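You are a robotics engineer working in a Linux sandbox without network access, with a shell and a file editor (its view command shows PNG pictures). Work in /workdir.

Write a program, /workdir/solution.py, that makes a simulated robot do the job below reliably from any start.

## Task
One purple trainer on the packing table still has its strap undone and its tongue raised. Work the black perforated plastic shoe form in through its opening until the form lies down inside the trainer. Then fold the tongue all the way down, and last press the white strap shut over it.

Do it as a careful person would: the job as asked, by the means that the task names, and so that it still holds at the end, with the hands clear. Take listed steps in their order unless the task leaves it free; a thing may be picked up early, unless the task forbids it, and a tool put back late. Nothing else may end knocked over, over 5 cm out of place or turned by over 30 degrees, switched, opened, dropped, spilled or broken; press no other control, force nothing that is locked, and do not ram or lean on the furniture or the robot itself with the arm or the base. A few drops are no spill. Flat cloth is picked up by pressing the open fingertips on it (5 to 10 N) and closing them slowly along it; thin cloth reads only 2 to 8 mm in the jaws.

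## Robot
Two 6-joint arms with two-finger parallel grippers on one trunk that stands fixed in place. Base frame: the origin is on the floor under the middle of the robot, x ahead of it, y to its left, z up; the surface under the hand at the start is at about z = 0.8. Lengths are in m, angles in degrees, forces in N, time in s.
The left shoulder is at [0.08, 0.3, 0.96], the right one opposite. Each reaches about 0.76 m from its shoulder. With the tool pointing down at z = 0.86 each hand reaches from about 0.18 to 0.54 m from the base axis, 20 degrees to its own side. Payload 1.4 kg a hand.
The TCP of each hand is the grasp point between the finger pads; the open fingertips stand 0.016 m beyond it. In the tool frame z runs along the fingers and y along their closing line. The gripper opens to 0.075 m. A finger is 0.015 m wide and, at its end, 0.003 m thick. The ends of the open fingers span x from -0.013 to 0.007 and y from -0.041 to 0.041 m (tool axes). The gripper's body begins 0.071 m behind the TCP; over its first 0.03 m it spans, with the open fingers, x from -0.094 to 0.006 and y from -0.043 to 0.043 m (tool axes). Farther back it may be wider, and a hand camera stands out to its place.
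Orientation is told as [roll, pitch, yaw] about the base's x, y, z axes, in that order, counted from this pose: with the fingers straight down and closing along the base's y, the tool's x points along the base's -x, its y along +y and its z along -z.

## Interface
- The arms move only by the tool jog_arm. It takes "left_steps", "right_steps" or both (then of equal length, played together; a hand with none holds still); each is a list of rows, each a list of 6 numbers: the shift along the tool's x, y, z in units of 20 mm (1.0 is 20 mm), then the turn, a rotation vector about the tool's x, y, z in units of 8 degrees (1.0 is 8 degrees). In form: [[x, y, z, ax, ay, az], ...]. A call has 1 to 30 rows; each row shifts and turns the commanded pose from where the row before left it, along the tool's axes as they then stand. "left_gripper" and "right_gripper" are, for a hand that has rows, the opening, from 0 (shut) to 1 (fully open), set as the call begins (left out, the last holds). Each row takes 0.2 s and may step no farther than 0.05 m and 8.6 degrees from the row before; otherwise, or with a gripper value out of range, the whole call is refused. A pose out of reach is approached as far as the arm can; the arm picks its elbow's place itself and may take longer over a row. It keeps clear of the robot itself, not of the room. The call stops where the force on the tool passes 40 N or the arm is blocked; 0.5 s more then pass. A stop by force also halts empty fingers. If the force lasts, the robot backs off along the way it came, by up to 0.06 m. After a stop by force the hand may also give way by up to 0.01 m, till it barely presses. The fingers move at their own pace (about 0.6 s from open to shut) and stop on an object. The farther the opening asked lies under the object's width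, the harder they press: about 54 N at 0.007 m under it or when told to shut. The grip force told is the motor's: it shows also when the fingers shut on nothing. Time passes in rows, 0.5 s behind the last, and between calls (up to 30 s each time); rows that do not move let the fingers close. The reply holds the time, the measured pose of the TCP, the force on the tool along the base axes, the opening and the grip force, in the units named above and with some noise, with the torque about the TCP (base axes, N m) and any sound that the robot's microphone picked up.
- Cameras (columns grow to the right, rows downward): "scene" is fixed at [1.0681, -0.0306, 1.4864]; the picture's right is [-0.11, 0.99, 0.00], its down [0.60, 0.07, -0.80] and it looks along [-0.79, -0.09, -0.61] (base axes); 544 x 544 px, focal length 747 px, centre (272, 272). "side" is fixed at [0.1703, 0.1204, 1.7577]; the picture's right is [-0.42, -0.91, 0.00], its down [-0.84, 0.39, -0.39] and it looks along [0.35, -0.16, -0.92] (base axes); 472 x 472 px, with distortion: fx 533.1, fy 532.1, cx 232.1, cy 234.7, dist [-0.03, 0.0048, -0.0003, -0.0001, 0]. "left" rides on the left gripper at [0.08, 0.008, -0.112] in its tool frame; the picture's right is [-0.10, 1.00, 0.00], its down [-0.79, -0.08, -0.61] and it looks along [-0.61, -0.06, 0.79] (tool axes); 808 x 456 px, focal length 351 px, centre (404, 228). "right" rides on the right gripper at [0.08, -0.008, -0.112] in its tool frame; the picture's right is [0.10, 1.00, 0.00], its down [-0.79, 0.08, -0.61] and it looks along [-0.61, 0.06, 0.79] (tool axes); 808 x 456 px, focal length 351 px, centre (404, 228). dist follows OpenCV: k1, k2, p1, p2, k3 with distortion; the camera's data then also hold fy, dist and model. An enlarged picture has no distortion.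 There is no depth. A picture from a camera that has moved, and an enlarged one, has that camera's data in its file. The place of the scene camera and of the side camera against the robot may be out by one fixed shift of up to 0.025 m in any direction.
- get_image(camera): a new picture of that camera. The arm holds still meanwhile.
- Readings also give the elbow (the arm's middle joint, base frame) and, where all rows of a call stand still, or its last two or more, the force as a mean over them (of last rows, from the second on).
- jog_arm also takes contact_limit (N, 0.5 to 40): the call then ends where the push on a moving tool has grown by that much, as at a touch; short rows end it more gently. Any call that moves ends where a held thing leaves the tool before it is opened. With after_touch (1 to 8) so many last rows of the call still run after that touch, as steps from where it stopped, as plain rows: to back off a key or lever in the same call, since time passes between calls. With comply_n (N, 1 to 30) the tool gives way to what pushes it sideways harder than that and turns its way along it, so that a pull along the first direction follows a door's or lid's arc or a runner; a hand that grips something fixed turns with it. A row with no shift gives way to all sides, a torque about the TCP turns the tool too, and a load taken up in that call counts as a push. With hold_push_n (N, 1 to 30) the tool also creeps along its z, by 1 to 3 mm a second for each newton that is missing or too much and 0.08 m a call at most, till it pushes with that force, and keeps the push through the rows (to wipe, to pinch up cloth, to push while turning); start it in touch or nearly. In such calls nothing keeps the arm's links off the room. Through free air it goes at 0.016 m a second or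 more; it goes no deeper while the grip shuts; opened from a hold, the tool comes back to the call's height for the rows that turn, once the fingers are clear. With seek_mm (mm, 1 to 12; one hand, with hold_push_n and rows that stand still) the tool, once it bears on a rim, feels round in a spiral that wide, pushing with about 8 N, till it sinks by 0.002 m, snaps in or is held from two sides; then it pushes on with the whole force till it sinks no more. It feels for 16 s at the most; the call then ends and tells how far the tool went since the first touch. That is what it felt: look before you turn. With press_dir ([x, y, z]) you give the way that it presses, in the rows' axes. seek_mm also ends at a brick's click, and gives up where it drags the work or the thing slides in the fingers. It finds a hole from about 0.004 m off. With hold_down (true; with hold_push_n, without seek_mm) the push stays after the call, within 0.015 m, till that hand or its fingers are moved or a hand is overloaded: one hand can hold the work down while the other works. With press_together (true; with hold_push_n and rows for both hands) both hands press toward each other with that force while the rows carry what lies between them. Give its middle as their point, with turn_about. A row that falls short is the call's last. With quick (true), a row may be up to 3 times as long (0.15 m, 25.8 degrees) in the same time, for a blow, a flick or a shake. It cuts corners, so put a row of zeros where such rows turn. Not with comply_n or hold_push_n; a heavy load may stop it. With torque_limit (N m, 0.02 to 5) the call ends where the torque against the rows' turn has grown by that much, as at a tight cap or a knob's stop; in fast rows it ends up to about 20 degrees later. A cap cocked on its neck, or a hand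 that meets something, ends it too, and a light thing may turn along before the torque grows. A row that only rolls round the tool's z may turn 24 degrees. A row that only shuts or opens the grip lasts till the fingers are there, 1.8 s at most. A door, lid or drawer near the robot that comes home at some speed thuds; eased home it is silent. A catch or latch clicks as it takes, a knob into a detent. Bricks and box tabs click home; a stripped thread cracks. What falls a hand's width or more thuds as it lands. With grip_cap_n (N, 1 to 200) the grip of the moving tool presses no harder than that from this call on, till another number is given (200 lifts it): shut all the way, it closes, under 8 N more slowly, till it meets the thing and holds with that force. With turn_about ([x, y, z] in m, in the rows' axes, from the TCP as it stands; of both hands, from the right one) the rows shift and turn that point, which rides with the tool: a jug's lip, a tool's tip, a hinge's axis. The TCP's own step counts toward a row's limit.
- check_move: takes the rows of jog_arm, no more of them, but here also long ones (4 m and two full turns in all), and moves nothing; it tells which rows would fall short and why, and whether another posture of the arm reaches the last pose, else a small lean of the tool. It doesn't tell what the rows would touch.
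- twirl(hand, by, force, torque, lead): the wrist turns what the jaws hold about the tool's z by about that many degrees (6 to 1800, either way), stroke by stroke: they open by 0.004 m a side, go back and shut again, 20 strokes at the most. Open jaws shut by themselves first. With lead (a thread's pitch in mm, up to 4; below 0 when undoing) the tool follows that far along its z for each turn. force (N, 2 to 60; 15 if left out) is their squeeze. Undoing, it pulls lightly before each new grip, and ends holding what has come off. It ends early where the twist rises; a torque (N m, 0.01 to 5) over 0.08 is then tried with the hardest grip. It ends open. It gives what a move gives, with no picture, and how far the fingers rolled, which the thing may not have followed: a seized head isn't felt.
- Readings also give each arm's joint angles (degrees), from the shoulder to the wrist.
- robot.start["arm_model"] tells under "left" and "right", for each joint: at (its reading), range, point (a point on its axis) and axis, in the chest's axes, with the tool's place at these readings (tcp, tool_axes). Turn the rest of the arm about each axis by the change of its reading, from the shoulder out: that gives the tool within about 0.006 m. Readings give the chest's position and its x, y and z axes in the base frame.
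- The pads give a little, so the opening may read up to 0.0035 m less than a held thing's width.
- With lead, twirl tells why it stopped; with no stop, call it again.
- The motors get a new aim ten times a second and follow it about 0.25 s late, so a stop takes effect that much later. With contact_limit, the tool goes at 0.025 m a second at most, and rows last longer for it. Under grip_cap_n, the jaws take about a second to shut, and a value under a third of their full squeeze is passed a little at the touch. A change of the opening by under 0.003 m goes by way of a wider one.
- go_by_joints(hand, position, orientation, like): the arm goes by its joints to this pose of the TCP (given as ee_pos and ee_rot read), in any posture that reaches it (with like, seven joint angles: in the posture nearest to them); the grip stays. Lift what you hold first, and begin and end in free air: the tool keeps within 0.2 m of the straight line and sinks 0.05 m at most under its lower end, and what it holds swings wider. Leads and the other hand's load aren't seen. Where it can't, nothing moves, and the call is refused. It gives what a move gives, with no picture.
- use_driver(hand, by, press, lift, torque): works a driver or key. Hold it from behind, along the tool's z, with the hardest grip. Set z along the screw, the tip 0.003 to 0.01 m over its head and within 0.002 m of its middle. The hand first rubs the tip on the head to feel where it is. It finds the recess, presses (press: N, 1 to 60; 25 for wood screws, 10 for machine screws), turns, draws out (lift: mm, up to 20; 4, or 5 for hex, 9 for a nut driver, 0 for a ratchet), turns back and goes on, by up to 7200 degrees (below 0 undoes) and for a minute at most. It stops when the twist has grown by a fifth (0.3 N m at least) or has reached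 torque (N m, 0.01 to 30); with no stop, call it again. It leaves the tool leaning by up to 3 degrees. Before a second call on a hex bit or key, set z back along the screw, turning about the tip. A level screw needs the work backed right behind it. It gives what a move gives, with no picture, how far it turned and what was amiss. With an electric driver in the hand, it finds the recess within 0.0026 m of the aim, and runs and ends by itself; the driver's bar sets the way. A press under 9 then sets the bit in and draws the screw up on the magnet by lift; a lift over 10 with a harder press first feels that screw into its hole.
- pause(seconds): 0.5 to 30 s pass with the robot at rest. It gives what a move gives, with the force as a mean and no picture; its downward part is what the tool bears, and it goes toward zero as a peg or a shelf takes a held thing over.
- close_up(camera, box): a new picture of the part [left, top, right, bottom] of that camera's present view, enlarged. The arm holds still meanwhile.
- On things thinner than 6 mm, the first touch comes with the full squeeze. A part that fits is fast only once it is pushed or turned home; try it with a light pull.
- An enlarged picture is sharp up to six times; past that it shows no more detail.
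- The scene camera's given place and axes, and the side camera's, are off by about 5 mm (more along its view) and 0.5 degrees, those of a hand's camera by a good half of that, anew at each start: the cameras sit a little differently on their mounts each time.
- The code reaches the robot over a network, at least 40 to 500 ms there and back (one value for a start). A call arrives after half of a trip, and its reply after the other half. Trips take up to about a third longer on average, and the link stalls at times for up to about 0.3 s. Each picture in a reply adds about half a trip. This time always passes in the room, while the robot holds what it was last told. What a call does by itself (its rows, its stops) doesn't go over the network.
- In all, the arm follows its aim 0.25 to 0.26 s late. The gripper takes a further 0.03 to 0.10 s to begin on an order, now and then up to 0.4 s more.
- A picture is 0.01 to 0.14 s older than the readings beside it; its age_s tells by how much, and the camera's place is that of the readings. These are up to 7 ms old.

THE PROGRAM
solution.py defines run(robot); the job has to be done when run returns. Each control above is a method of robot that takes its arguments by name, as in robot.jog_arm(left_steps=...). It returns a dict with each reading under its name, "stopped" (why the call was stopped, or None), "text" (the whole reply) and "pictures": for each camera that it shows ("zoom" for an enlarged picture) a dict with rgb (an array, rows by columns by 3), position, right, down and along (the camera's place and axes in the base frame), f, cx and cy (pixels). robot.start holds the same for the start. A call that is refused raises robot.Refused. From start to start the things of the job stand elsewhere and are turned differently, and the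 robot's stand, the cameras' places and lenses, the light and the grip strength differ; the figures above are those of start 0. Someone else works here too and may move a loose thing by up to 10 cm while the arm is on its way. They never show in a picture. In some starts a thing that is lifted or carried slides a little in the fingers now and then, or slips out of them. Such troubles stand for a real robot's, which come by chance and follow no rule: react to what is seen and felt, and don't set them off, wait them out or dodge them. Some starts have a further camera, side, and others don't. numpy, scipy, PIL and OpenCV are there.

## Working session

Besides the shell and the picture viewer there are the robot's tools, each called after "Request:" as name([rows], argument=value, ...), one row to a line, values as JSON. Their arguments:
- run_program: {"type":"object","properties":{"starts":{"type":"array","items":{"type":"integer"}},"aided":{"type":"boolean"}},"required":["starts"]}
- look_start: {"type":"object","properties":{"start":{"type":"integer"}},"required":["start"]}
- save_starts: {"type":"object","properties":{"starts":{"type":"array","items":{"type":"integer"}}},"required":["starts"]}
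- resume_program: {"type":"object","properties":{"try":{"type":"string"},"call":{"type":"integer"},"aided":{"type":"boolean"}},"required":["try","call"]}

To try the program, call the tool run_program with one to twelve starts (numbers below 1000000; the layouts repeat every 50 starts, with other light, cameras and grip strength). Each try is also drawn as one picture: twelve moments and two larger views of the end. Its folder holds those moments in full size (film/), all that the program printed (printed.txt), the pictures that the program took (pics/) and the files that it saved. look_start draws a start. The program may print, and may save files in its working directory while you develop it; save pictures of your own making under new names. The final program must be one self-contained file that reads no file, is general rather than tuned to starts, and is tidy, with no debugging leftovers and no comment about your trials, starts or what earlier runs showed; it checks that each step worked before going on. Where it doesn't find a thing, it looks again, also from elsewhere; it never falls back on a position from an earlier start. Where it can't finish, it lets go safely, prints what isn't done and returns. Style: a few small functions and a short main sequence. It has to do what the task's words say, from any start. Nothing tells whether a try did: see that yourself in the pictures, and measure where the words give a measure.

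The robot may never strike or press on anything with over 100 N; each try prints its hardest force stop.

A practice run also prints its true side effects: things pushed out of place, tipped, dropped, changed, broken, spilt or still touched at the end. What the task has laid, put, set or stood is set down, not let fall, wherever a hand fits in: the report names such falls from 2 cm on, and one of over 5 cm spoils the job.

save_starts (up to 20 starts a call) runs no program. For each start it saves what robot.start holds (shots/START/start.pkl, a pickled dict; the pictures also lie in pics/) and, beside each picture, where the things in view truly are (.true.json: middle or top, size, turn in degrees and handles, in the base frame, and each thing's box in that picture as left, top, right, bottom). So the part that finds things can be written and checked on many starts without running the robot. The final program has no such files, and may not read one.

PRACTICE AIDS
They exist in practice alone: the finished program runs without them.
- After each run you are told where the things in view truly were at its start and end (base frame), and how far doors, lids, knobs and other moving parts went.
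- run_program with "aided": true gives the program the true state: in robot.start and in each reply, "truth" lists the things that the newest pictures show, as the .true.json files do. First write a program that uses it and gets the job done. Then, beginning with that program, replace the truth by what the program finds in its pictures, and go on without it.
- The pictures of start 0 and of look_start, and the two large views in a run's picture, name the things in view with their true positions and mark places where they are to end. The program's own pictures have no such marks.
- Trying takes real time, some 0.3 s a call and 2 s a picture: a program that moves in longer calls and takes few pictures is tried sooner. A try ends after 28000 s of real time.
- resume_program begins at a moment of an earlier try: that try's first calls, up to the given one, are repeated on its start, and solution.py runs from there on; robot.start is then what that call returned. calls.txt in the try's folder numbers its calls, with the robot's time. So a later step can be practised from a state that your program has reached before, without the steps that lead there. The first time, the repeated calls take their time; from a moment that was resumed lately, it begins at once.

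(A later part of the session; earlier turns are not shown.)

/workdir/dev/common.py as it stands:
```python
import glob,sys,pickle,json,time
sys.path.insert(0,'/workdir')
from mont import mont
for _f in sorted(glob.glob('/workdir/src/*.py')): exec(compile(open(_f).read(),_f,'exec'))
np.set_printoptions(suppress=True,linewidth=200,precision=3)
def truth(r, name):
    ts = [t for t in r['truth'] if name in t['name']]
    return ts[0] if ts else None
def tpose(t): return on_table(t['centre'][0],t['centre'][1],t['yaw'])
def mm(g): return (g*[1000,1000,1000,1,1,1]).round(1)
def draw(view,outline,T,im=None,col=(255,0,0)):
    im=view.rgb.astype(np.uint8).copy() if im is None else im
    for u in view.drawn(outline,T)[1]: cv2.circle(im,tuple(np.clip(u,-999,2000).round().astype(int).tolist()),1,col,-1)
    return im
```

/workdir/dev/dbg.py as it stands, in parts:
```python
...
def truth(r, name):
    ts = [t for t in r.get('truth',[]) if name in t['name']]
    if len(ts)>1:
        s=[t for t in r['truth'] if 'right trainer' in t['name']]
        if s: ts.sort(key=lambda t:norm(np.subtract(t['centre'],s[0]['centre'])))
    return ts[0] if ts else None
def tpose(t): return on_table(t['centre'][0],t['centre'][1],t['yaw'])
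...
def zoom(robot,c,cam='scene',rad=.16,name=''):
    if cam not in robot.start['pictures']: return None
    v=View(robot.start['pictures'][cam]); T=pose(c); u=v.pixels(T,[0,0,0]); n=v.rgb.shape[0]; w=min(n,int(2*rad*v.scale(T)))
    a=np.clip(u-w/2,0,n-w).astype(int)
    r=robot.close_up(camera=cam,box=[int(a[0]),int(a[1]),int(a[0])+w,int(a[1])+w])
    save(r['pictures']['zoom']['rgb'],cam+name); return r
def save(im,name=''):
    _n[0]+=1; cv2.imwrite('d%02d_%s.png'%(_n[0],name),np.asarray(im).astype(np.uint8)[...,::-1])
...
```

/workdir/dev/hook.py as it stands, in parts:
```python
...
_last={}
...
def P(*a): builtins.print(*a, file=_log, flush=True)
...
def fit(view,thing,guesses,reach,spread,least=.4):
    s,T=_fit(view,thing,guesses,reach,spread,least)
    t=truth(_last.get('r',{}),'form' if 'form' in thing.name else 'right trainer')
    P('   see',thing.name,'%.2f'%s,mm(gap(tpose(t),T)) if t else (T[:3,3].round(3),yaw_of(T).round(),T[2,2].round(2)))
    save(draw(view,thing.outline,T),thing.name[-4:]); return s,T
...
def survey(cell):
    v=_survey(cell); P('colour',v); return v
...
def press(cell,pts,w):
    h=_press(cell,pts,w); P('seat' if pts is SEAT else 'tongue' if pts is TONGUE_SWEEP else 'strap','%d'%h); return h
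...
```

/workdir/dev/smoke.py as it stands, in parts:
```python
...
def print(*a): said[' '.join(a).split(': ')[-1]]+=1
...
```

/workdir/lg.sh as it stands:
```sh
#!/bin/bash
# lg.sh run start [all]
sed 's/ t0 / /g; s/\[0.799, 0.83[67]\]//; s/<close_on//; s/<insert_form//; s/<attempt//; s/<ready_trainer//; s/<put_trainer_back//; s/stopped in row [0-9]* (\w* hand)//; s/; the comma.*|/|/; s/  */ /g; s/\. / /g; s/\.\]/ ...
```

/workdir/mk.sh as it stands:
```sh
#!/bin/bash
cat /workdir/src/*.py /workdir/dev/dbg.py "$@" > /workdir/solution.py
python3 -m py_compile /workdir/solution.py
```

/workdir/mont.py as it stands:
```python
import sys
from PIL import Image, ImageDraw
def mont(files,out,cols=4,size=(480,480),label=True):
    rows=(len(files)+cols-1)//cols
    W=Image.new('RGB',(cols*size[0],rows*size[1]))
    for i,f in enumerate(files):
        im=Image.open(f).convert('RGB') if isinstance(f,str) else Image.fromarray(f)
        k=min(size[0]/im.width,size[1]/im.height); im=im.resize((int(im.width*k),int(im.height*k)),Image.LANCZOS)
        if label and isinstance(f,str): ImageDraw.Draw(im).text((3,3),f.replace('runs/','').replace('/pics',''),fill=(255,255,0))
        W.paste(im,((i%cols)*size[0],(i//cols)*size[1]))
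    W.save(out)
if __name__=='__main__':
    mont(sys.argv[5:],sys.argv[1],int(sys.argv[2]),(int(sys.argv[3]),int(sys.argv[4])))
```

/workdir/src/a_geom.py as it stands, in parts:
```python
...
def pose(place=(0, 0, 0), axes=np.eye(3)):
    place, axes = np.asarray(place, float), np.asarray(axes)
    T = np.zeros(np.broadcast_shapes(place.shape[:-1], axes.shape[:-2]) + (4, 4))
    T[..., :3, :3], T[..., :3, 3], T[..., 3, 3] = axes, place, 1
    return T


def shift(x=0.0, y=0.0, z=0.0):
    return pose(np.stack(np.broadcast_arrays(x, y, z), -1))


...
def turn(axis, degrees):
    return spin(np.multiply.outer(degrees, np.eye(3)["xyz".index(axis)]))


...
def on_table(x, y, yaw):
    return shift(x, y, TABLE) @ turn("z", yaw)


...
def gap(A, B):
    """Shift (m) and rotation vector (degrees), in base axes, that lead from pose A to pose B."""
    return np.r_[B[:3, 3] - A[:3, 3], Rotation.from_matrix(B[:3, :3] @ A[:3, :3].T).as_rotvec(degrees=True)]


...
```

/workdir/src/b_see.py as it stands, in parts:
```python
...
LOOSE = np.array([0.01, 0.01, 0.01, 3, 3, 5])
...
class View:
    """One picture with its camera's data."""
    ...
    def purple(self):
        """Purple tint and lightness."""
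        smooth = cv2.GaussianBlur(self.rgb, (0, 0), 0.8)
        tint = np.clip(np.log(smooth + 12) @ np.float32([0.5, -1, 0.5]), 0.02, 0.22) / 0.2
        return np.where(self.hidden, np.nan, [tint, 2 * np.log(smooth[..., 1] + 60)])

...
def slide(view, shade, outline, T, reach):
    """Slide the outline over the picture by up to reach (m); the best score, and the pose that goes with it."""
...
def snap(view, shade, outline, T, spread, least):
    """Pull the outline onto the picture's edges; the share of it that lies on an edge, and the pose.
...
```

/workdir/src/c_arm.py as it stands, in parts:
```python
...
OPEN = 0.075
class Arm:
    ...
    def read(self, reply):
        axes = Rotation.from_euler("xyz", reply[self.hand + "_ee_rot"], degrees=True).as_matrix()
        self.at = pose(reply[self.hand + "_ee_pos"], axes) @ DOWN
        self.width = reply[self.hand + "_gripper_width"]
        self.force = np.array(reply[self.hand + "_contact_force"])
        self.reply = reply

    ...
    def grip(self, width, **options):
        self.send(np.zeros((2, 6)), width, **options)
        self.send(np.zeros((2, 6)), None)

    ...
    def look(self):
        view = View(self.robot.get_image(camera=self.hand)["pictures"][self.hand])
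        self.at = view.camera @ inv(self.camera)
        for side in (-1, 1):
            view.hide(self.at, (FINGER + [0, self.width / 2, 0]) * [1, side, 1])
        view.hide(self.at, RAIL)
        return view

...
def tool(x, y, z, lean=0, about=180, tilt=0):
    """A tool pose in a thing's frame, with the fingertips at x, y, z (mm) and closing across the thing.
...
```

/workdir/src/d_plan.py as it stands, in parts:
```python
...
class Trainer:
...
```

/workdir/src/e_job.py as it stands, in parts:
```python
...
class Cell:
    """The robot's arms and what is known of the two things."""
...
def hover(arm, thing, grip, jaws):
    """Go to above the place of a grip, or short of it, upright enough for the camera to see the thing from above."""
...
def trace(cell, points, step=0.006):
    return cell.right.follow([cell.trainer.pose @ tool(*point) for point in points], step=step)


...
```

```bash
cd /workdir && ls runs/053_start63/pics | tail; cat > dev/t13.py <<'EOF'
exec(open('dev/common.py').read())
def load(f):
    p=json.load(open(f+'.json')); p['rgb']=cv2.imread(f+'.png')[...,::-1]; return p
S=pickle.load(open('shots/0/start.pkl','rb'))
f=sorted(glob.glob('runs/053_start63/pics/*right.png'))[-1][:-4]
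v=View(load(f)); thing=Trainer(); T0=on_table(.519,-.318,-178)
shade=v.purple()
for z in (0,-.009,.009,-.018,.018):
    for yaw in (0,-10,10):
        s1,T=slide(v,shade,thing.outline,T0@shift(z=z)@turn('z',yaw),.035); s2,T=slide(v,shade,thing.outline,T,.008)
        s,T2=snap(v,shade,thing.outline,T,LOOSE,.4); s3,T3=snap(v,shade,thing.outline,T2,LOOSE,.4); print(z,yaw,'%.2f %.2f %.2f'%(s1,s2,s),mm(gap(T0,T2)),'%.2f'%s3,mm(gap(T0,T3)))
EOF
python3 dev/t13.py
```

```text
106_scene.json
106_scene.png
107_side.json
107_side.png
108_left.json
108_left.png
109_right.json
109_right.png
113_right.json
113_right.png
0 0 0.56 0.55 0.54 [11.5 -4.5 -1.9 -0.8 -2.  -1.7] 0.58 [11.9 -3.1  2.6  0.3 -2.5 -1.6]
0 -10 0.43 0.40 0.29 [  5.2 -19.2  -5.4  -0.2  -0.2  -6.5] 0.34 [  8.  -13.6 -13.   -1.6  -0.3  -5.2]
0 10 0.40 0.37 0.28 [ 21.  -22.8  -2.5   0.    0.5   9.9] 0.28 [ 20.6 -22.5  -2.9   0.1   0.8  10. ]
-0.009 0 0.56 0.56 0.49 [ 9.1  1.8 -3.   0.7  0.1 -1.2] 0.50 [ 9.1  1.4 -2.4  0.7  0.  -1.2]
-0.009 -10 0.43 0.42 0.34 [  7.9   4.5 -14.3   1.1  -1.   -5. ] 0.44 [11.9 -3.  -7.  -0.6 -2.2 -3. ]
-0.009 10 0.41 0.37 0.23 [ 17.    0.1 -13.2   0.1  -0.6   4.6] 0.33 [ 11.3  -0.8 -10.8  -0.4  -0.7   0.2]
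0.009 0 0.56 0.50 0.58 [11.1 -3.9  3.5  0.1 -2.  -1.6] 0.57 [11.9 -3.2  2.9  0.3 -2.5 -1.5]
0.009 -10 0.43 0.39 0.23 [  0.6 -26.6   3.7  -0.5   0.1  -8.7] 0.26 [  2.8 -23.4  -0.5  -1.2   0.   -7.6]
0.009 10 0.39 0.38 0.26 [ 22.1 -27.4  10.8  -0.7  -0.7   8.4] 0.29 [ 22.7 -27.9  11.4  -1.   -1.3   8.1]
-0.018 0 0.56 0.58 0.48 [ 10.8  -0.8 -17.9  -0.4  -0.9   1.3] 0.49 [ 12.7  -3.1 -17.3  -1.9  -2.2   1.3]
-0.018 -10 0.44 0.47 0.40 [  7.7   6.4 -27.9   0.4  -0.7  -7. ] 0.48 [  9.    6.9 -31.6   0.2  -1.4  -6.5]
-0.018 10 0.41 0.39 0.44 [ 15.    3.8 -28.7  -0.8  -1.2   3.2] 0.44 [ 14.6   3.8 -29.9  -0.8  -1.    2.9]
0.018 0 0.56 0.44 0.56 [10.  -4.5  4.2 -0.1 -1.3 -1.6] 0.57 [11.6 -3.4  3.   0.2 -2.3 -1.6]
0.018 -10 0.43 0.39 0.23 [  0.6 -26.7  18.1   1.1  -0.9  -7.5] 0.24 [  3.  -24.2  16.1   1.   -1.   -6.1]
0.018 10 0.39 0.39 0.30 [ 20.4 -28.1  14.9  -0.4   0.2   7.9] 0.30 [ 20.2 -28.1  14.4  -0.4   0.2   7.8]
```

View /workdir/runs/053_start63/d01_iner.png

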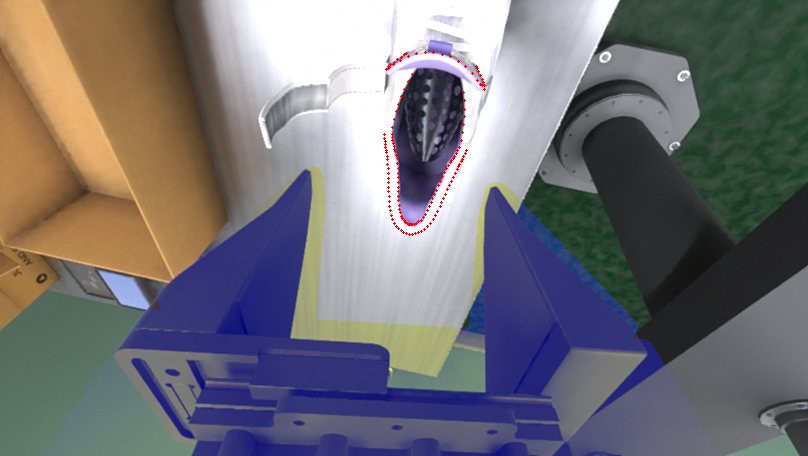

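```bash
cd /workdir && python3 - <<'EOF'
import glob,cv2,numpy as np
for r in ('052_start63','051_start64','043_start53','052_start52','052_start60'):
    print(r,' '.join('%s:%d/%d'%(f.split('/')[-1][:3].lstrip('0'),(im:=cv2.imread(f)).mean(),100*(im.min(2)>245).mean()) for f in sorted(glob.glob(f'runs/{r}/pics/*right.png'))))
EOF
```

```text
052_start63 :106/6 9:124/1 14:136/3 31:129/1 36:129/0 78:104/5 82:129/11 85:123/6 96:118/6 98:116/7 116:106/5 120:102/4 133:98/5 137:103/6 150:105/7 152:113/5 155:109/3
051_start64 :109/10 13:153/2 21:160/5 157:102/2 163:135/10 168:120/5 182:117/5 208:115/7 213:111/6 231:108/7 236:108/6 255:111/8 258:107/3 266:104/0
043_start53 :104/0 9:132/3 13:124/0 57:105/0 61:138/0 65:126/0 70:122/3 86:110/0 90:144/6 93:137/2 104:129/4 121:114/1 134:118/6 143:109/0 156:106/0 158:116/0 163:106/0
052_start52 :103/0 9:137/2 12:154/9 81:114/5 85:125/5 88:135/3 99:128/5 101:112/2 119:117/6 123:122/7 135:100/0 140:102/3 152:102/2 156:131/5 159:124/4
052_start60 :89/0 9:99/0 14:99/0 33:109/0 38:115/0 79:86/0 83:109/0 86:107/0 97:107/0 99:109/0 117:88/0 121:88/0 134:86/0 138:87/0 151:89/0 153:100/0 157:102/0 170:121/0 174:107/0
```

```bash
cd /workdir && python3 mont.py m.png 3 530 300 runs/052_start63/d1[67]*.png runs/051_start64/d1[89]*.png runs/052_start52/d19*.png runs/043_start53/d1[45]*.png
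```

```text
(no output)
```

View /workdir/m.png

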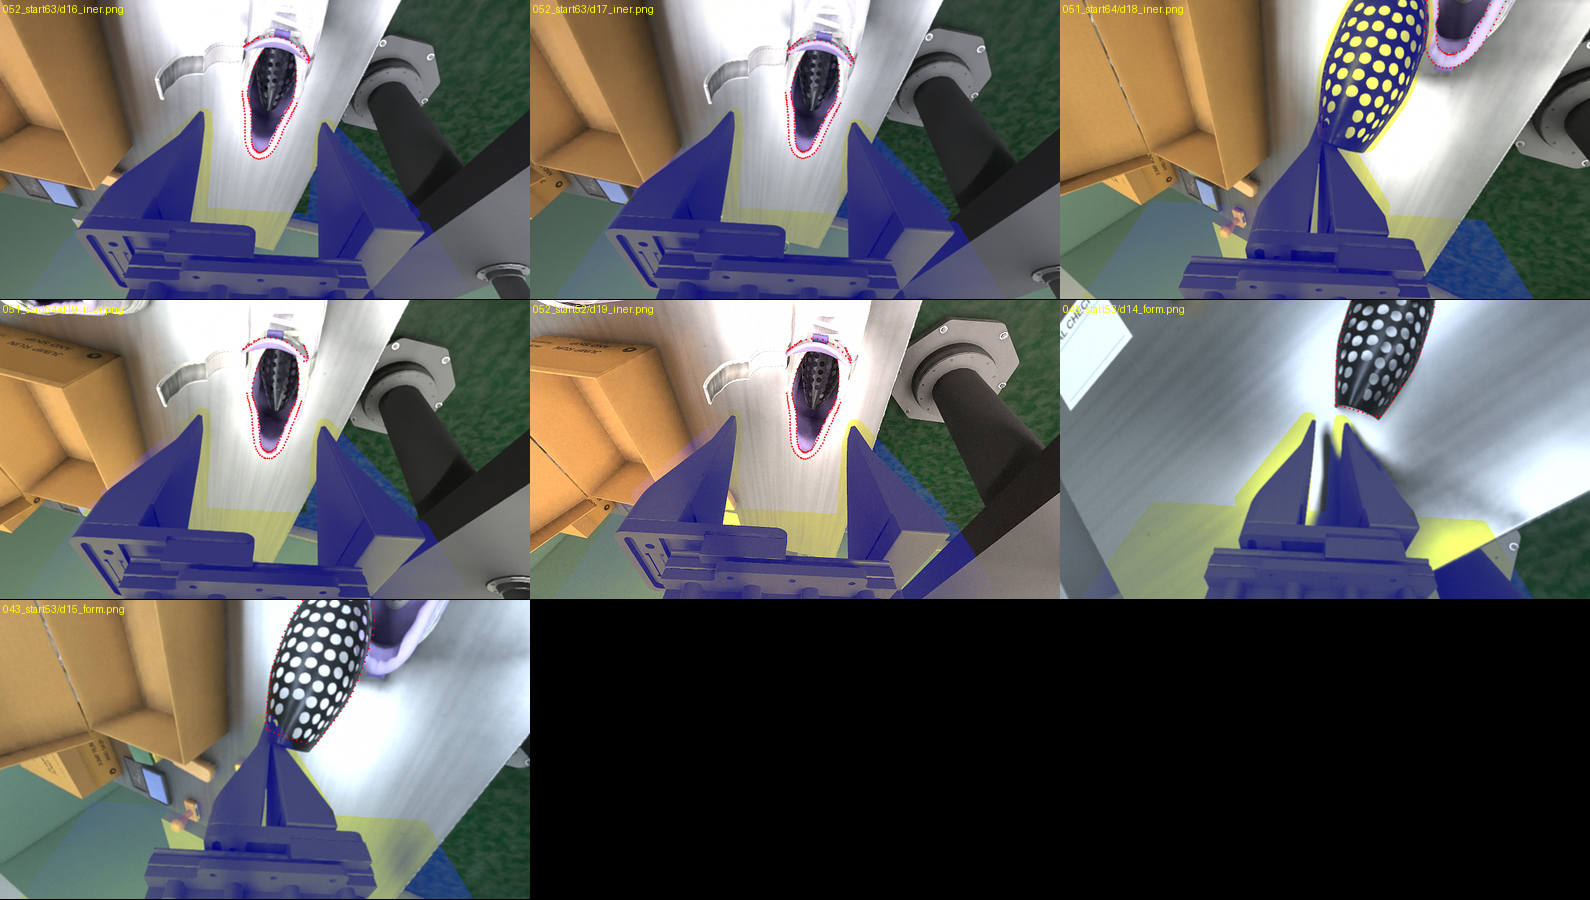

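```bash
cd /workdir && cat > dev/e24.py <<'EOF'
def run(robot):
    cell=Cell(robot); cell.trainer.pose=tpose(truth(robot.start,'right trainer')); cell.park=lambda but=None:None
    survey(cell)
    r=robot.close_up(camera='right',box=[300,20,560,260]); v=View(r['pictures']['zoom']); P(v.rgb.shape); fit(v,cell.trainer,[cell.trainer.pose],.01,LOOSE)
    hover(cell.right,cell.trainer,tool(0,-60,85,15,0),OPEN)
    P('ridge',press(cell,[(0,-50,125,15,0),(0,-40,90,15,0),(0,-34,30,15,0)],.012))
    cell.right.grip(0)
    trace(cell,[(0,-85,115,25,0)],.02); save(cell.right.look().rgb,'a')
    for pts in ([(0,-82,85,25,0)],[(0,-70,58,25,0)],[(0,-62,40,25,0)],[(0,-56,26,25,0)]):
        _last['st']=None; trace(cell,pts)
    zoom(robot,cell.trainer.pose[:3,3]+[0,0,.08])
    trace(cell,[(0,-60,135,25,0)],.012)
    survey(cell)
EOF
./mk.sh dev/hook.py dev/e24.py
```

```text
(no output)
```

Request:
resume_program(try="052_start63", call=81, aided=true)

```text
start 63: the program ran to its end; ended at 273 s after 33 calls; force stops 0; side effects: shoe p was pushed out of place; picture: runs/054_start63/film.png
truly, at the start (base frame, m): small shoe form middle [0.565, -0.005, 0.818], turned 127.0 degrees; small purple right trainer middle [0.557, -0.276, 0.852], turned 90.0 degrees; shoe tongue middle [0.524, -0.275, 0.903], turned to 75.0 degrees (shut 0.0, open 75.0); hook-and-loop strap middle [0.554, -0.335, 0.882], turned to 88.0 degrees (shut 0.0, open 88.0); strap end middle [0.554, -0.356, 0.936], turned to 70.4 degrees (shut 0.0, open 70.0); inner side of the collar middle [0.591, -0.303, 0.871], turned to -0.0 degrees (shut 0.0, open 28.0); outer side of the collar middle [0.59, -0.247, 0.871], turned to -0.0 degrees (shut 0.0, open 28.0); check card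 middle [0.73, 0.14, 0.8], turned -88.0 degrees; outer side of the collar middle [0.765, -0.429, 0.871], turned to -0.0 degrees (shut 0.0, open 28.0); inner side of the collar middle [0.77, -0.485, 0.871], turned to -0.0 degrees (shut 0.0, open 28.0); top drawer middle [0.662, 0.53, 0.661], slid to 0.0 (shut 0.0, open 0.415); strap end middle [0.802, -0.423, 0.869], turned to -0.0 degrees (shut 0.0, open 70.0); shoe tongue middle [0.797, -0.455, 0.879], turned to -0.0 degrees (shut 0.0, open 75.0); small purple left trainer middle [0.801, -0.455, 0.852], turned -86.0 degrees; crepe rubber block middle [0.71, 0.01, 0.81], turned -78.0 degrees; hook-and-loop strap middle [0.805, -0.472, 0.883], turned to -0.0 degrees (shut 0.0, open 88.0)
truly, at the end (base frame, m): small shoe form middle [0.515, -0.31, 0.844], turned 177.0 degrees; small purple right trainer middle [0.516, -0.314, 0.852], turned 176.0 degrees; shoe tongue middle [0.513, -0.346, 0.903], turned to 74.8 degrees (shut 0.0, open 75.0); hook-and-loop strap middle [0.575, -0.32, 0.882], turned to 88.0 degrees (shut 0.0, open 88.0); strap end middle [0.596, -0.322, 0.936], turned to 70.4 degrees (shut 0.0, open 70.0); inner side of the collar middle [0.546, -0.282, 0.871], turned to -0.0 degrees (shut 0.0, open 28.0); outer side of the collar middle [0.489, -0.278, 0.871], turned to -0.0 degrees (shut 0.0, open 28.0); outer side of the collar middle [0.765, -0.429, 0.871], turned to -0.0 degrees (shut 0.0, open 28.0); inner side of the collar middle [0.77, -0.485, 0.871], turned to -0.0 degrees (shut 0.0, open 28.0); strap end middle [0.802, -0.423, 0.869], turned to -0.0 degrees (shut 0.0, open 70.0); shoe tongue middle [0.797, -0.455, 0.879], turned to -0.0 degrees (shut 0.0, open 75.0); hook-and-loop strap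 middle [0.805, -0.472, 0.883], turned to -0.0 degrees (shut 0.0, open 88.0); small purple left trainer middle [0.801, -0.455, 0.852], turned -86.0 degrees; shoe box middle [0.86, -0.21, 0.855], turned -180.0 degrees; crepe rubber block middle [0.71, 0.01, 0.81], turned -78.0 degrees
truly, parts that move: shoe tongue turns from 0 (shut) to 75 (open) degrees: 75 at the start, 75 to 75 on the way, 75 at the end; hook-and-loop strap turns from 0 (shut) to 88 (open) degrees: 88 at the start, 88 to 88 on the way, 88 at the end; strap end turns from 0 (shut) to 70 (open) degrees: 70.4 at the start, 70.4 to 70.4 on the way, 70.4 at the end; inner side of the collar turns from 0 (shut) to 28 (open) degrees: -0 at the start, -0 to -0 on the way, -0 at the end; outer side of the collar turns from 0 (shut) to 28 (open) degrees: -0 at the start, -0 to -0 on the way, -0 at the end; outer side of the collar turns from 0 (shut) to 28 (open) degrees: -0 at the start, -0 to -0 on the way, -0 at the end; inner side of the collar turns from 0 (shut) to 28 (open) degrees: -0 at the start, -0 to -0 on the way, -0 at the end; top drawer slides from 0 (shut) to 415 (open) mm: 0 at the start, 0 to 0 on the way, 0 at the end
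```

```bash
cd /workdir && ./lg.sh 054 63;  python3 mont.py m.png 3 530 330 runs/054_start63/d*.png
```

```text
215s r travel<survey [0.9 0.2 8.3] w10 F-4 | shoe [.519 -.318] -178 form [2 -4 44] y0 t6 [.819 .868]
219s r grip<survey<survey [0.8 0.9 8.9] w75 F-0 | 
 see trainer .59 [11 -3 0.8 -0.2 -1.8 -1.8]
rgb black [68 65 86] .14
colour black
(456 808 3)
 see trainer .91 [12.1 -3.5 3.5 -0.1 -2.6 -1.4]
 see trainer .81 [9.6 4.6 2.2 1.1 -3.4 -1.2]
234s r grip<press<press [0.3 -0.2 6.3] w12 F-2 | 
240s r trace<press [-5 -38 59] w12 F12 | shoe [.519 -.318] -178 form [2 -7 46] y0 t4 [.824 .867] ci 0.6
242s r trace<press [-0 -35 70] w12 F-3 | shoe [.519 -.318] -178 form [2 -7 46] y0 t4 [.824 .867]
strap 59
ridge 59.060532351673295
246s r grip<run<<module> [1 -0.1 8.4] w0 F0 | 
251s r trace<run [-3 -82 95] w0 F2 | shoe [.519 -.318] -178 form [2 -6 45] y0 [.826 .863]
253s r trace<run [1 -68 65] w0 F2 | shoe [.517 -.315] 178 form [1 -5 44] y1 [.826 .863]
255s r trace<run [1 -62 55] w0 F6 | shoe [.516 -.314] 176 form [1 -5 44] y1 t3 [.823 .865]
257s r trace<run [0 -61 54] w0 F11 | shoe [.516 -.314] 176 form [1 -5 44] y1 t2 [.823 .865]
260s r trace<run [-4 -61 139] w0 F1 | shoe [.516 -.314] 176 form [1 -4 44] y1 t3 [.823 .865]
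272s r grip<survey<survey [4.8 -2.1 8.3] w75 F-2 | 
 see trainer .54 [10.2 -2.9 1.8 0.2 -1.7 -1 ]
rgb black [65 64 78] .08
colour black
```

View /workdir/m.png

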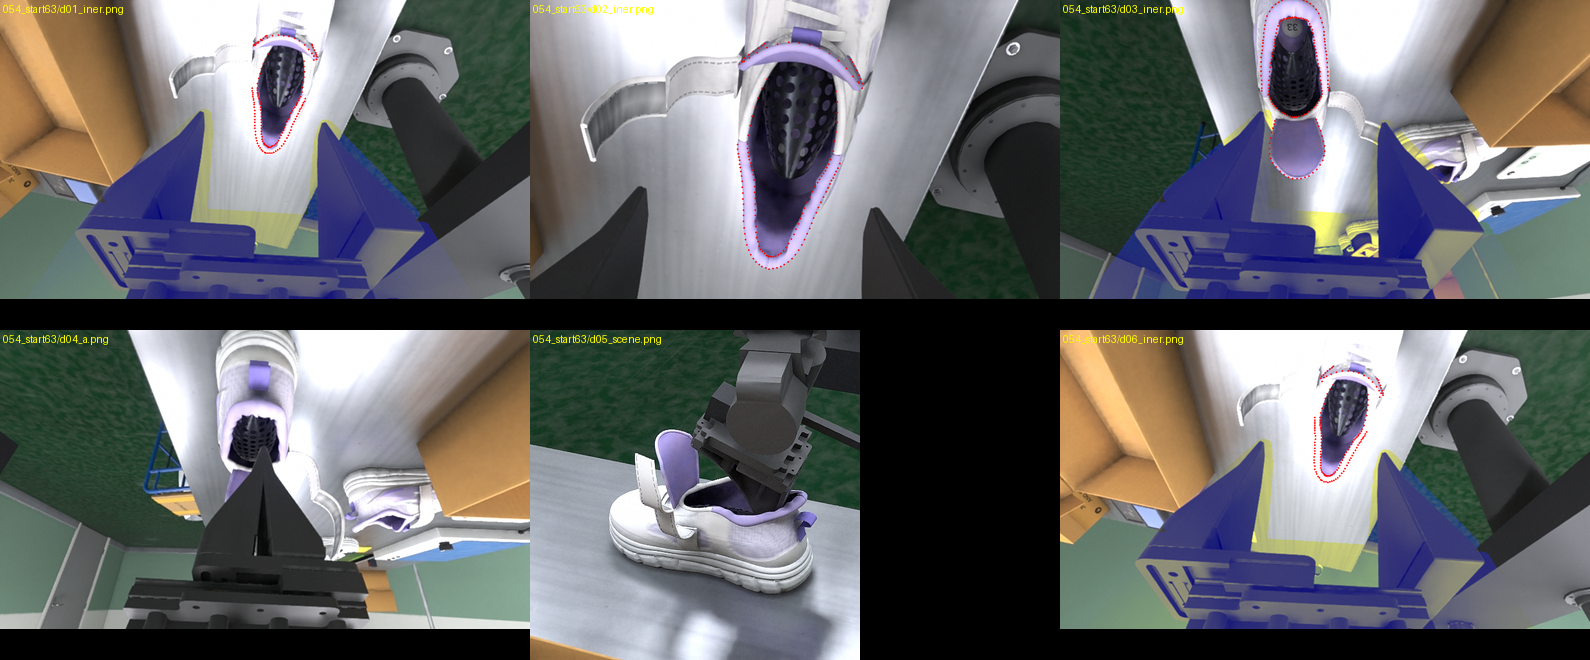

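```bash
cd /workdir && ls . src dev && wc -l src/*.py && cat src/a_geom.py src/b_see.py
```

```text
.:
__pycache__
brief.sh
dev
e_.py
ed.py
ins.sh
last.sh
lg.sh
m.png
mk.sh
mont.py
old
pics
runs
shots
solution.py
src
start0
summ.py

dev:
chk.py
common.py
dbg.py
e1.py
e10.py
e11.py
e12.py
e13.py
e14.py
e15.py
e16.py
e17.py
e18.py
e19.py
e2.py
e20.py
e21.py
e22.py
e23.py
e24.py
e3.py
e4.py
e5.py
e6.py
e7.py
e8.py
e9.py
fitform.py
fitshoe.py
hook.py
kin.py
lib.py
ortho.py
shoe.pkl
smoke.py
t1.py
t10.py
t11.py
t12.py
t13.py
t2.py
t3.py
t4.py
t5.py
t6.py
t7.py
t8.py
t9.py
vis.py

src:
a_geom.py
b_see.py
c_arm.py
d_plan.py
e_job.py
  132 src/a_geom.py
  209 src/b_see.py
  138 src/c_arm.py
  115 src/d_plan.py
  297 src/e_job.py
  891 total
"""Put the shoe form into the open trainer, fold its tongue down and press its strap shut."""
from collections import namedtuple
from itertools import product

import cv2
import numpy as np
from numpy.linalg import inv, norm
from scipy.interpolate import CubicSpline, PchipInterpolator
from scipy.ndimage import gaussian_filter, gaussian_filter1d, maximum_filter
from scipy.spatial import ConvexHull
from scipy.spatial.transform import Rotation

TABLE = 0.8
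SIDE = {"left": 1.0, "right": -1.0}


class Unfinished(Exception):
    """A step that cannot be completed."""


# ---------------------------------------------------------------- poses (4 x 4 matrices)

def pose(place=(0, 0, 0), axes=np.eye(3)):
    place, axes = np.asarray(place, float), np.asarray(axes)
    T = np.zeros(np.broadcast_shapes(place.shape[:-1], axes.shape[:-2]) + (4, 4))
    T[..., :3, :3], T[..., :3, 3], T[..., 3, 3] = axes, place, 1
    return T


def shift(x=0.0, y=0.0, z=0.0):
    return pose(np.stack(np.broadcast_arrays(x, y, z), -1))


def spin(vector):
    vector = np.asarray(vector, float)
    axes = Rotation.from_rotvec(vector.reshape(-1, 3), degrees=True).as_matrix()
    return pose(axes=axes.reshape(vector.shape[:-1] + (3, 3)))


def turn(axis, degrees):
    return spin(np.multiply.outer(degrees, np.eye(3)["xyz".index(axis)]))


def apply(T, points):
    points = np.asarray(points, float)
    moved = np.atleast_2d(points) @ np.swapaxes(T[..., :3, :3], -1, -2) + T[..., None, :3, 3]
    return moved if points.ndim > 1 else moved[..., 0, :]


def unit(v):
    return v / (norm(v, axis=-1, keepdims=True) + 1e-12)


def wrap(degrees):
    return (degrees + 180) % 360 - 180


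def yaw_of(T):
    return np.degrees(np.arctan2(-T[..., 0, 1], T[..., 1, 1]))


def on_table(x, y, yaw):
    return shift(x, y, TABLE) @ turn("z", yaw)


def flat(T):
    return on_table(T[0, 3], T[1, 3], yaw_of(T))


def gap(A, B):
    """Shift (m) and rotation vector (degrees), in base axes, that lead from pose A to pose B."""
    return np.r_[B[:3, 3] - A[:3, 3], Rotation.from_matrix(B[:3, :3] @ A[:3, :3].T).as_rotvec(degrees=True)]


def near(A, B, distance, degrees):
    """Whether two poses are this close, seen from above."""
    return norm(A[:2, 3] - B[:2, 3]) < distance and abs(wrap(yaw_of(A) - yaw_of(B))) < degrees


def nudge(T, by):
    return pose(T[:3, 3] + by[:3], (spin(by[3:]) @ T)[:3, :3])


def stepped(poses, step, degrees):
    """The poses, with as many between them as keep each step within these limits."""
    line = [poses[0]]
    for A, B in zip(poses, poses[1:]):
        way = gap(A, B)
        count = int(max(norm(way[:3]) / step, norm(way[3:]) / degrees)) + 1
        line += [nudge(A, way * k / count) for k in range(1, count + 1)]
    return np.array(line)


# ---------------------------------------------------------------- the arm's kinematics

DOWN = np.diag([-1.0, 1.0, -1.0, 1.0])
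UPPER_ARM, FOREARM, WRIST = 0.264, 0.2523, 0.074
STRETCH = UPPER_ARM + FOREARM - 0.008  # with a straighter elbow the arm neither follows nor feels well
WRIST_CENTRE = (-0.0441, 0.0, -0.1662)  # tool frame
JOINT_LOW = np.array([-120, -88, 0, -74.2, -88, -118])
JOINT_HIGH = np.array([120, 118, 161, 101.7, 88, 118])


def shoulder(hand):
    return np.array([0.06, 0.3 * SIDE[hand], 0.96])


def joints(hand, T, stretch=STRETCH):
    """Base turn, shoulder, elbow bend, wrist bend, wrist swing and roll for tool poses, and their room to the limits."""
    w = apply(T, WRIST_CENTRE) - shoulder(hand)
    yaw = np.arctan2(w[..., 1], w[..., 0])
    c, s = np.cos(yaw)[..., None], np.sin(yaw)[..., None]
    outward, sideways = c * T[..., 0, :3] + s * T[..., 1, :3], c * T[..., 1, :3] - s * T[..., 0, :3]
    lean = np.arctan2(outward[..., 2], -T[..., 2, 2])
    r = np.hypot(w[..., 0], w[..., 1]) - 0.02 - WRIST * np.sin(lean)
    h = w[..., 2] + WRIST * np.cos(lean)
    bend = np.arccos(np.clip((r * r + h * h - UPPER_ARM ** 2 - FOREARM ** 2) / (2 * UPPER_ARM * FOREARM), -1, 1))
    raised = np.arctan2(r, h) - np.arctan2(FOREARM * np.sin(bend), UPPER_ARM + FOREARM * np.cos(bend))
    q = np.degrees(np.stack([yaw, raised, bend, np.pi - lean - raised - bend, np.arcsin(np.clip(sideways[..., 2], -1, 1)),
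                             np.arctan2(-sideways[..., 0], sideways[..., 1])], -1))
    room = np.minimum(q - JOINT_LOW, JOINT_HIGH - q)
    room[..., 2] = np.minimum(1000 * (stretch - np.hypot(r, h)), JOINT_HIGH[2] - q[..., 2])
    return q, room.min(-1)


def tool_poses(hand, q):
    yaw, raised, bend, wrist, swing, roll = np.moveaxis(q, -1, 0)
    return (pose(shoulder(hand)) @ turn("z", yaw) @ shift(x=0.02) @ turn("y", raised) @ shift(z=UPPER_ARM)
            @ turn("y", bend) @ shift(z=FOREARM) @ turn("y", wrist - 180) @ shift(z=-WRIST)
            @ turn("x", swing) @ turn("z", roll) @ DOWN @ inv(pose(WRIST_CENTRE)))


# ---------------------------------------------------------------- shapes (mm; x right, y to the toe, z up from the sole)

COLLAR = [(-27.2, -27.6, 84.9), (-26, -40.3, 80.2), (-24.5, -54, 75), (-21.2, -68.6, 79), (-18.4, -82.1, 85.2),
          (-14.1, -95.6, 91.6), (-7.2, -103.4, 96.7), (0, -105.8, 98.4)]
THROAT = [(27.7, -21.9, 84), (26.5, -8.3, 77.7), (23.1, 5.2, 71.9), (16.5, 18.2, 67.9), (8.1, 25.3, 66.5), (0, 27.5, 67)]
TONGUE = [(22.4, 25.1, 72.1), (25.6, 25.4, 89.9), (27.5, 27, 110.8), (23.6, 32.1, 124.9), (12.5, 42.1, 133), (0, 45.5, 135.3)]
OPEN_STRAP = [(x, y, z) for x, z in ((-55, 75), (-66, 100), (-72, 120), (-87, 145), (-80, 174)) for y in (-11, 17)]
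HEEL = [(-7, -100, 99), (0, -102, 101), (7, -100, 99)]
TONGUE_HINGE, TONGUE_RAISED = (0, 0.030, 0.066), 75
FORM_SECTIONS = [(-53.5, 16.1, 36.2), (-35, 21.9, 33.5), (-18, 26.5, 31), (0, 27.5, 27), (18, 27.2, 23),  # y, half width, height
                 (33.3, 24, 19.3), (43.4, 19, 15.3), (50.5, 10.5, 10.4), (53.5, 3, 2)]


def piping(half, count):
    """Points and tangents along a mirrored curve."""
    knots = np.r_[half, np.multiply(half, [-1, 1, 1])[-2::-1]] / 1000
    curve, at = CubicSpline(np.arange(len(knots)), knots), np.linspace(0, len(knots) - 1, count)
    return curve(at), curve(at, 1)


def form_shell():
    y, width, height = PchipInterpolator(np.arange(9), FORM_SECTIONS)(np.linspace(0, 8, 25)).T[..., None]
    arc = np.linspace(0, np.pi, 21)
    across = np.sign(np.cos(arc)) * abs(np.cos(arc)) ** np.interp(y, [-53, 0], [1, 0.5])
    return np.stack(np.broadcast_arrays(width * across, y, height * np.sin(arc) ** 1.55), -1).reshape(-1, 3) / 1000


PIPINGS = piping(COLLAR, 56), piping(THROAT, 28), piping(TONGUE, 32)
SHELL = form_shell()


def tongue_at(angle):
    return pose(TONGUE_HINGE) @ turn("x", TONGUE_RAISED - angle) @ inv(pose(TONGUE_HINGE))


def flatten(points, eye, centre):
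    """The points as a camera at eye that looks at centre would see them."""
    along = unit(centre - eye)
    return ((points - eye) @ np.linalg.svd(along[None])[2][1:].T / ((points - eye) @ along)[:, None]).astype(np.float32)


def trainer_outline(eye, tongue=TONGUE_RAISED):
    """The edges of the trainer's piping as seen from eye: points, outward directions, and how tint and light fall there."""
    (collar, collar_way), (throat, throat_way), (flap, flap_way) = PIPINGS
    folded = tongue_at(tongue)
    flap, flap_way = apply(folded, flap), flap_way @ folded[:3, :3].T
    line = np.r_[collar, collar, throat, flap]
    part = np.repeat(np.arange(4), [len(collar), len(collar), len(throat), len(flap)])
    out = unit(np.cross(np.r_[collar_way, collar_way, throat_way, flap_way], eye - line))
    out[part == 3] *= np.sign(((flap - flap.mean(0)) * out[part == 3]).sum(1))[:, None]
    padding = np.interp(line[:, 1], [-0.106, -0.1, -0.056, -0.034], [6, 4.7, 4.6, 2.5]) - 2.2 * out[:, 2]
    points = line + np.choose(part, [3.9, -padding, -2.2, 1.5])[:, None] / 1000 * out
    seen = flatten(points, eye, flap.mean(0))
    cover = cv2.convexHull(np.r_[seen[part == 3], flatten(np.array([TONGUE_HINGE]), eye, flap.mean(0))])
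    behind = norm(points - eye, axis=1) > norm(flap - eye, axis=1).min()
    clear = (part == 3) | ~behind | [cv2.pointPolygonTest(cover, spot.tolist(), False) < 0 for spot in seen]
    clear |= apply(inv(folded), eye)[1] < 0.025
    return points[clear], out[clear], np.array([(0.8, 0.6), (0.2, -0.8), (0.2, -0.8), (0.8, 0.6)])[part[clear]]


def form_outline(eye, count=72):
    """The form's silhouette as seen from eye: points, and directions away from it."""
    seen = flatten(SHELL, eye, SHELL.mean(0))
    corners = cv2.convexHull(seen, returnPoints=False)[:, 0]
    corners = np.r_[corners, corners[0]]
    length = np.r_[0, np.cumsum(norm(np.diff(seen[corners], axis=0), axis=1))]
    at = np.linspace(0, length[-1], count, endpoint=False)
    line = np.stack([np.interp(at, length, c) for c in SHELL[corners].T], -1)
    out = unit(np.cross(np.diff(SHELL[corners], axis=0)[np.searchsorted(length, at, "right") - 1], eye - line))
    return line, out * np.sign(((line - SHELL.mean(0)) * out).sum(1))[:, None], np.ones((count, 1))


# ---------------------------------------------------------------- seeing

LEVEL = np.array([0.01, 0.01, 0.002, 0.5, 0.5, 8])
LOOSE = np.array([0.01, 0.01, 0.01, 3, 3, 5])
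IN_HAND = np.array([0.004, 0.004, 0.004, 8, 8, 8])


class View:
    """One picture with its camera's data."""

    def __init__(self, picture):
        self.rgb = picture["rgb"].astype(np.float32)
        self.camera = pose(picture["position"], np.c_[picture["right"], picture["down"], picture["along"]])
        self.f, self.centre = picture["f"], np.array([picture["cx"], picture["cy"]]) - 0.5
        self.hidden = np.zeros(self.rgb.shape[:2], np.uint8)

    def pixels(self, T, points):
        seen = apply(inv(self.camera) @ T, points)
        return self.f * seen[..., :2] / np.maximum(seen[..., 2:], 0.005) + self.centre

    def eye(self, T):
        return apply(inv(T), self.camera[:3, 3])

    def scale(self, T):
        """Pixels to the metre at T."""
        return self.f / max(apply(inv(self.camera), T[:3, 3])[2], 0.05)

    def hide(self, T, points, margin=7):
        hull = cv2.convexHull(self.pixels(T, points).round().astype(np.int32))
        cv2.fillPoly(self.hidden, [hull], 1)
        cv2.polylines(self.hidden, [hull], True, 1, 2 * margin)

    def purple(self):
        """Purple tint and lightness."""
        smooth = cv2.GaussianBlur(self.rgb, (0, 0), 0.8)
        tint = np.clip(np.log(smooth + 12) @ np.float32([0.5, -1, 0.5]), 0.02, 0.22) / 0.2
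        return np.where(self.hidden, np.nan, [tint, 2 * np.log(smooth[..., 1] + 60)])

    def colour(self, T):
        """Whether the picture is purple, white or black round the place T."""
        spots = self.pixels(T, [*product((-0.003, 0, 0.003), (-0.005, 0, 0.005), [0])])
        tint, light = np.median(sample(self.purple(), spots[None]), (1, 2))
        return "purple" if tint > 0.85 else "white" if light > 10.3 else "black"

    def black(self, T):
        """Darkness, with light spots of the size of the form's holes at T filled in."""
        size = int(0.008 * self.scale(T)) | 1
        light = cv2.GaussianBlur(self.rgb.max(2), (0, 0), 0.7)
        light = cv2.morphologyEx(light, cv2.MORPH_OPEN, cv2.getStructuringElement(cv2.MORPH_ELLIPSE, (size, size)))
        return np.where(self.hidden, np.nan, [-2 * np.log(light + 60)])

    def drawn(self, outline, T):
        points, out, falls = outline(self.eye(T))
        at = self.pixels(T, points)
        return points, at, unit(self.pixels(T, points + 1e-4 * out) - at), falls.T


def sample(shade, spots):
    return np.array([cv2.remap(layer, spots.astype(np.float32), None, cv2.INTER_LINEAR, borderValue=np.nan) for layer in shade])


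def slide(view, shade, outline, T, reach):
    """Slide the outline over the picture by up to reach (m); the best score, and the pose that goes with it."""
    points, at, out, falls = view.drawn(outline, T)
    step = max(1.0, 0.002 * view.scale(T))
    count = int(reach * view.scale(T) / step)
    offsets = step * np.mgrid[-count:count + 1, -count:count + 1].T.reshape(-1, 1, 2)
    inside, outside = (sample(shade, at + side * step * out + offsets) for side in (-1.2, 1.2))
    scores = np.nan_to_num(np.minimum(np.maximum(falls[:, None] * (inside - outside), 0).sum(0) / 0.6, 1), nan=0.2).mean(1)
    middle = apply(T, points.mean(0))
    spot = view.pixels(T, points.mean(0)) + offsets[scores.argmax(), 0]
    ray = view.camera[:3, :3] @ np.r_[(spot - view.centre) / view.f, 1]
    found = view.camera[:3, 3] + ray * (middle[2] - view.camera[2, 3]) / min(ray[2], -0.1)
    return scores.max(), pose(found - middle) @ T


def edges(shade, at, out, falls, reach):
    """Offset (px) and strength of the steepest fall in shade near each outline point; NaN where it is hidden."""
    steps = np.arange(-reach - 3, reach + 3.1, 0.5)
    profile = sample(shade, at[:, None] + steps[:, None] * out[:, None])
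    fall = np.nan_to_num(np.maximum(-8 * falls[..., None] * gaussian_filter1d(profile, 2.0, order=1), 0).sum(0))
    best = (fall * np.exp(-0.5 * (steps / reach) ** 2))[:, 1:-1].argmax(1) + 1
    a, b, c = (fall[np.arange(len(at)), best + k] for k in (-1, 0, 1))
    offset = steps[best] + 0.5 * np.clip(0.5 * (a - c) / (a - 2 * b + c - 1e-9), -1, 1)
    return offset, b + 0 * profile[0, :, len(steps) // 2]


def snap(view, shade, outline, T, spread, least):
    """Pull the outline onto the picture's edges; the share of it that lies on an edge, and the pose.

    spread tells how far the pose may differ from T: x, y, z in m, then turns about them in degrees.
    least is the part of the outline that has to be in view for a full share.
    """
    prior, probes = T, np.diag([1e-4] * 3 + [1e-2] * 3)
    for width in (0.005, 0.004, 0.003, 0.003, 0.002, 0.002, 0.0015, 0.0015):
        reach = max(2.0, width * view.scale(T))
        points, at, out, falls = view.drawn(outline, T)
        offset, strength = edges(shade, at, out, falls, reach)
        trust = np.clip((np.nan_to_num(strength) - 0.1) / 0.4, 0, 1)
        slopes = np.stack([((view.pixels(nudge(T, p), points) - at) * out).sum(1) / p.sum() for p in probes], 1) * spread
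        change = np.zeros(6)
        for _ in range(4):
            weight = trust / (1 + ((offset - slopes @ change) / (0.3 * reach)) ** 2) / max(2, 0.0015 * view.scale(T)) ** 2
            change = np.linalg.solve(slopes.T * weight @ slopes + np.eye(6), slopes.T * weight @ offset + gap(T, prior) / spread)
        T = nudge(T, change * spread)
    hits = (abs(offset - slopes @ change) < 0.6 * reach) & (trust > 0.1)
    return hits.sum() / max(np.isfinite(strength).sum(), least * len(at)), T


def blobs(view, layer, height, count=5):
    """The places on the table's front part where this layer stands out most from what is round it."""
    x, y = np.mgrid[0.33:0.76:0.005, -0.48:0.4:0.005]
    top = sample([layer], view.pixels(np.eye(4), np.stack([x, y, 0 * x + TABLE + height], -1)))[0]
    seen = np.isfinite(top) * 1.0
    near, wide = (gaussian_filter(np.nan_to_num(top), s) / (gaussian_filter(seen, s) + 1e-9) for s in (3.5, 9))
    peaks = (near - wide) * seen
    peaks *= peaks == maximum_filter(peaks, 21)
    return [(x.flat[k], y.flat[k]) for k in np.argsort(-peaks, None)[:count] if peaks.flat[k] > 0.03]


def fit(view, thing, guesses, reach, spread, least=0.4):
    """The thing's best pose near one of the guesses, and the share of its outline that the picture bears out."""
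    shade = thing.shade(view, guesses[0])
    for reach, keep in ((reach, 9), (0.008, 4)):
        scored = sorted((slide(view, shade, thing.outline, T, reach) for T in guesses), key=lambda found: -found[0])
        guesses = [T for _, T in scored[:keep]]
    return max((snap(view, shade, thing.outline, T, spread, least) for T in guesses), key=lambda found: found[0])


def search(view, thing):
    """Look for the thing anywhere in the picture, lying in any way."""
    spots = blobs(view, thing.shade(view, on_table(0.55, 0, 0))[0], thing.middle[2])
    guesses = [on_table(x, y, yaw) @ shift(y=-thing.middle[1]) @ rest
               for x, y in spots for yaw in range(0, 360, 12) for rest in thing.rests]
    return fit(view, thing, guesses, 0.03, LEVEL, 0.95) if guesses else (0, None)
```

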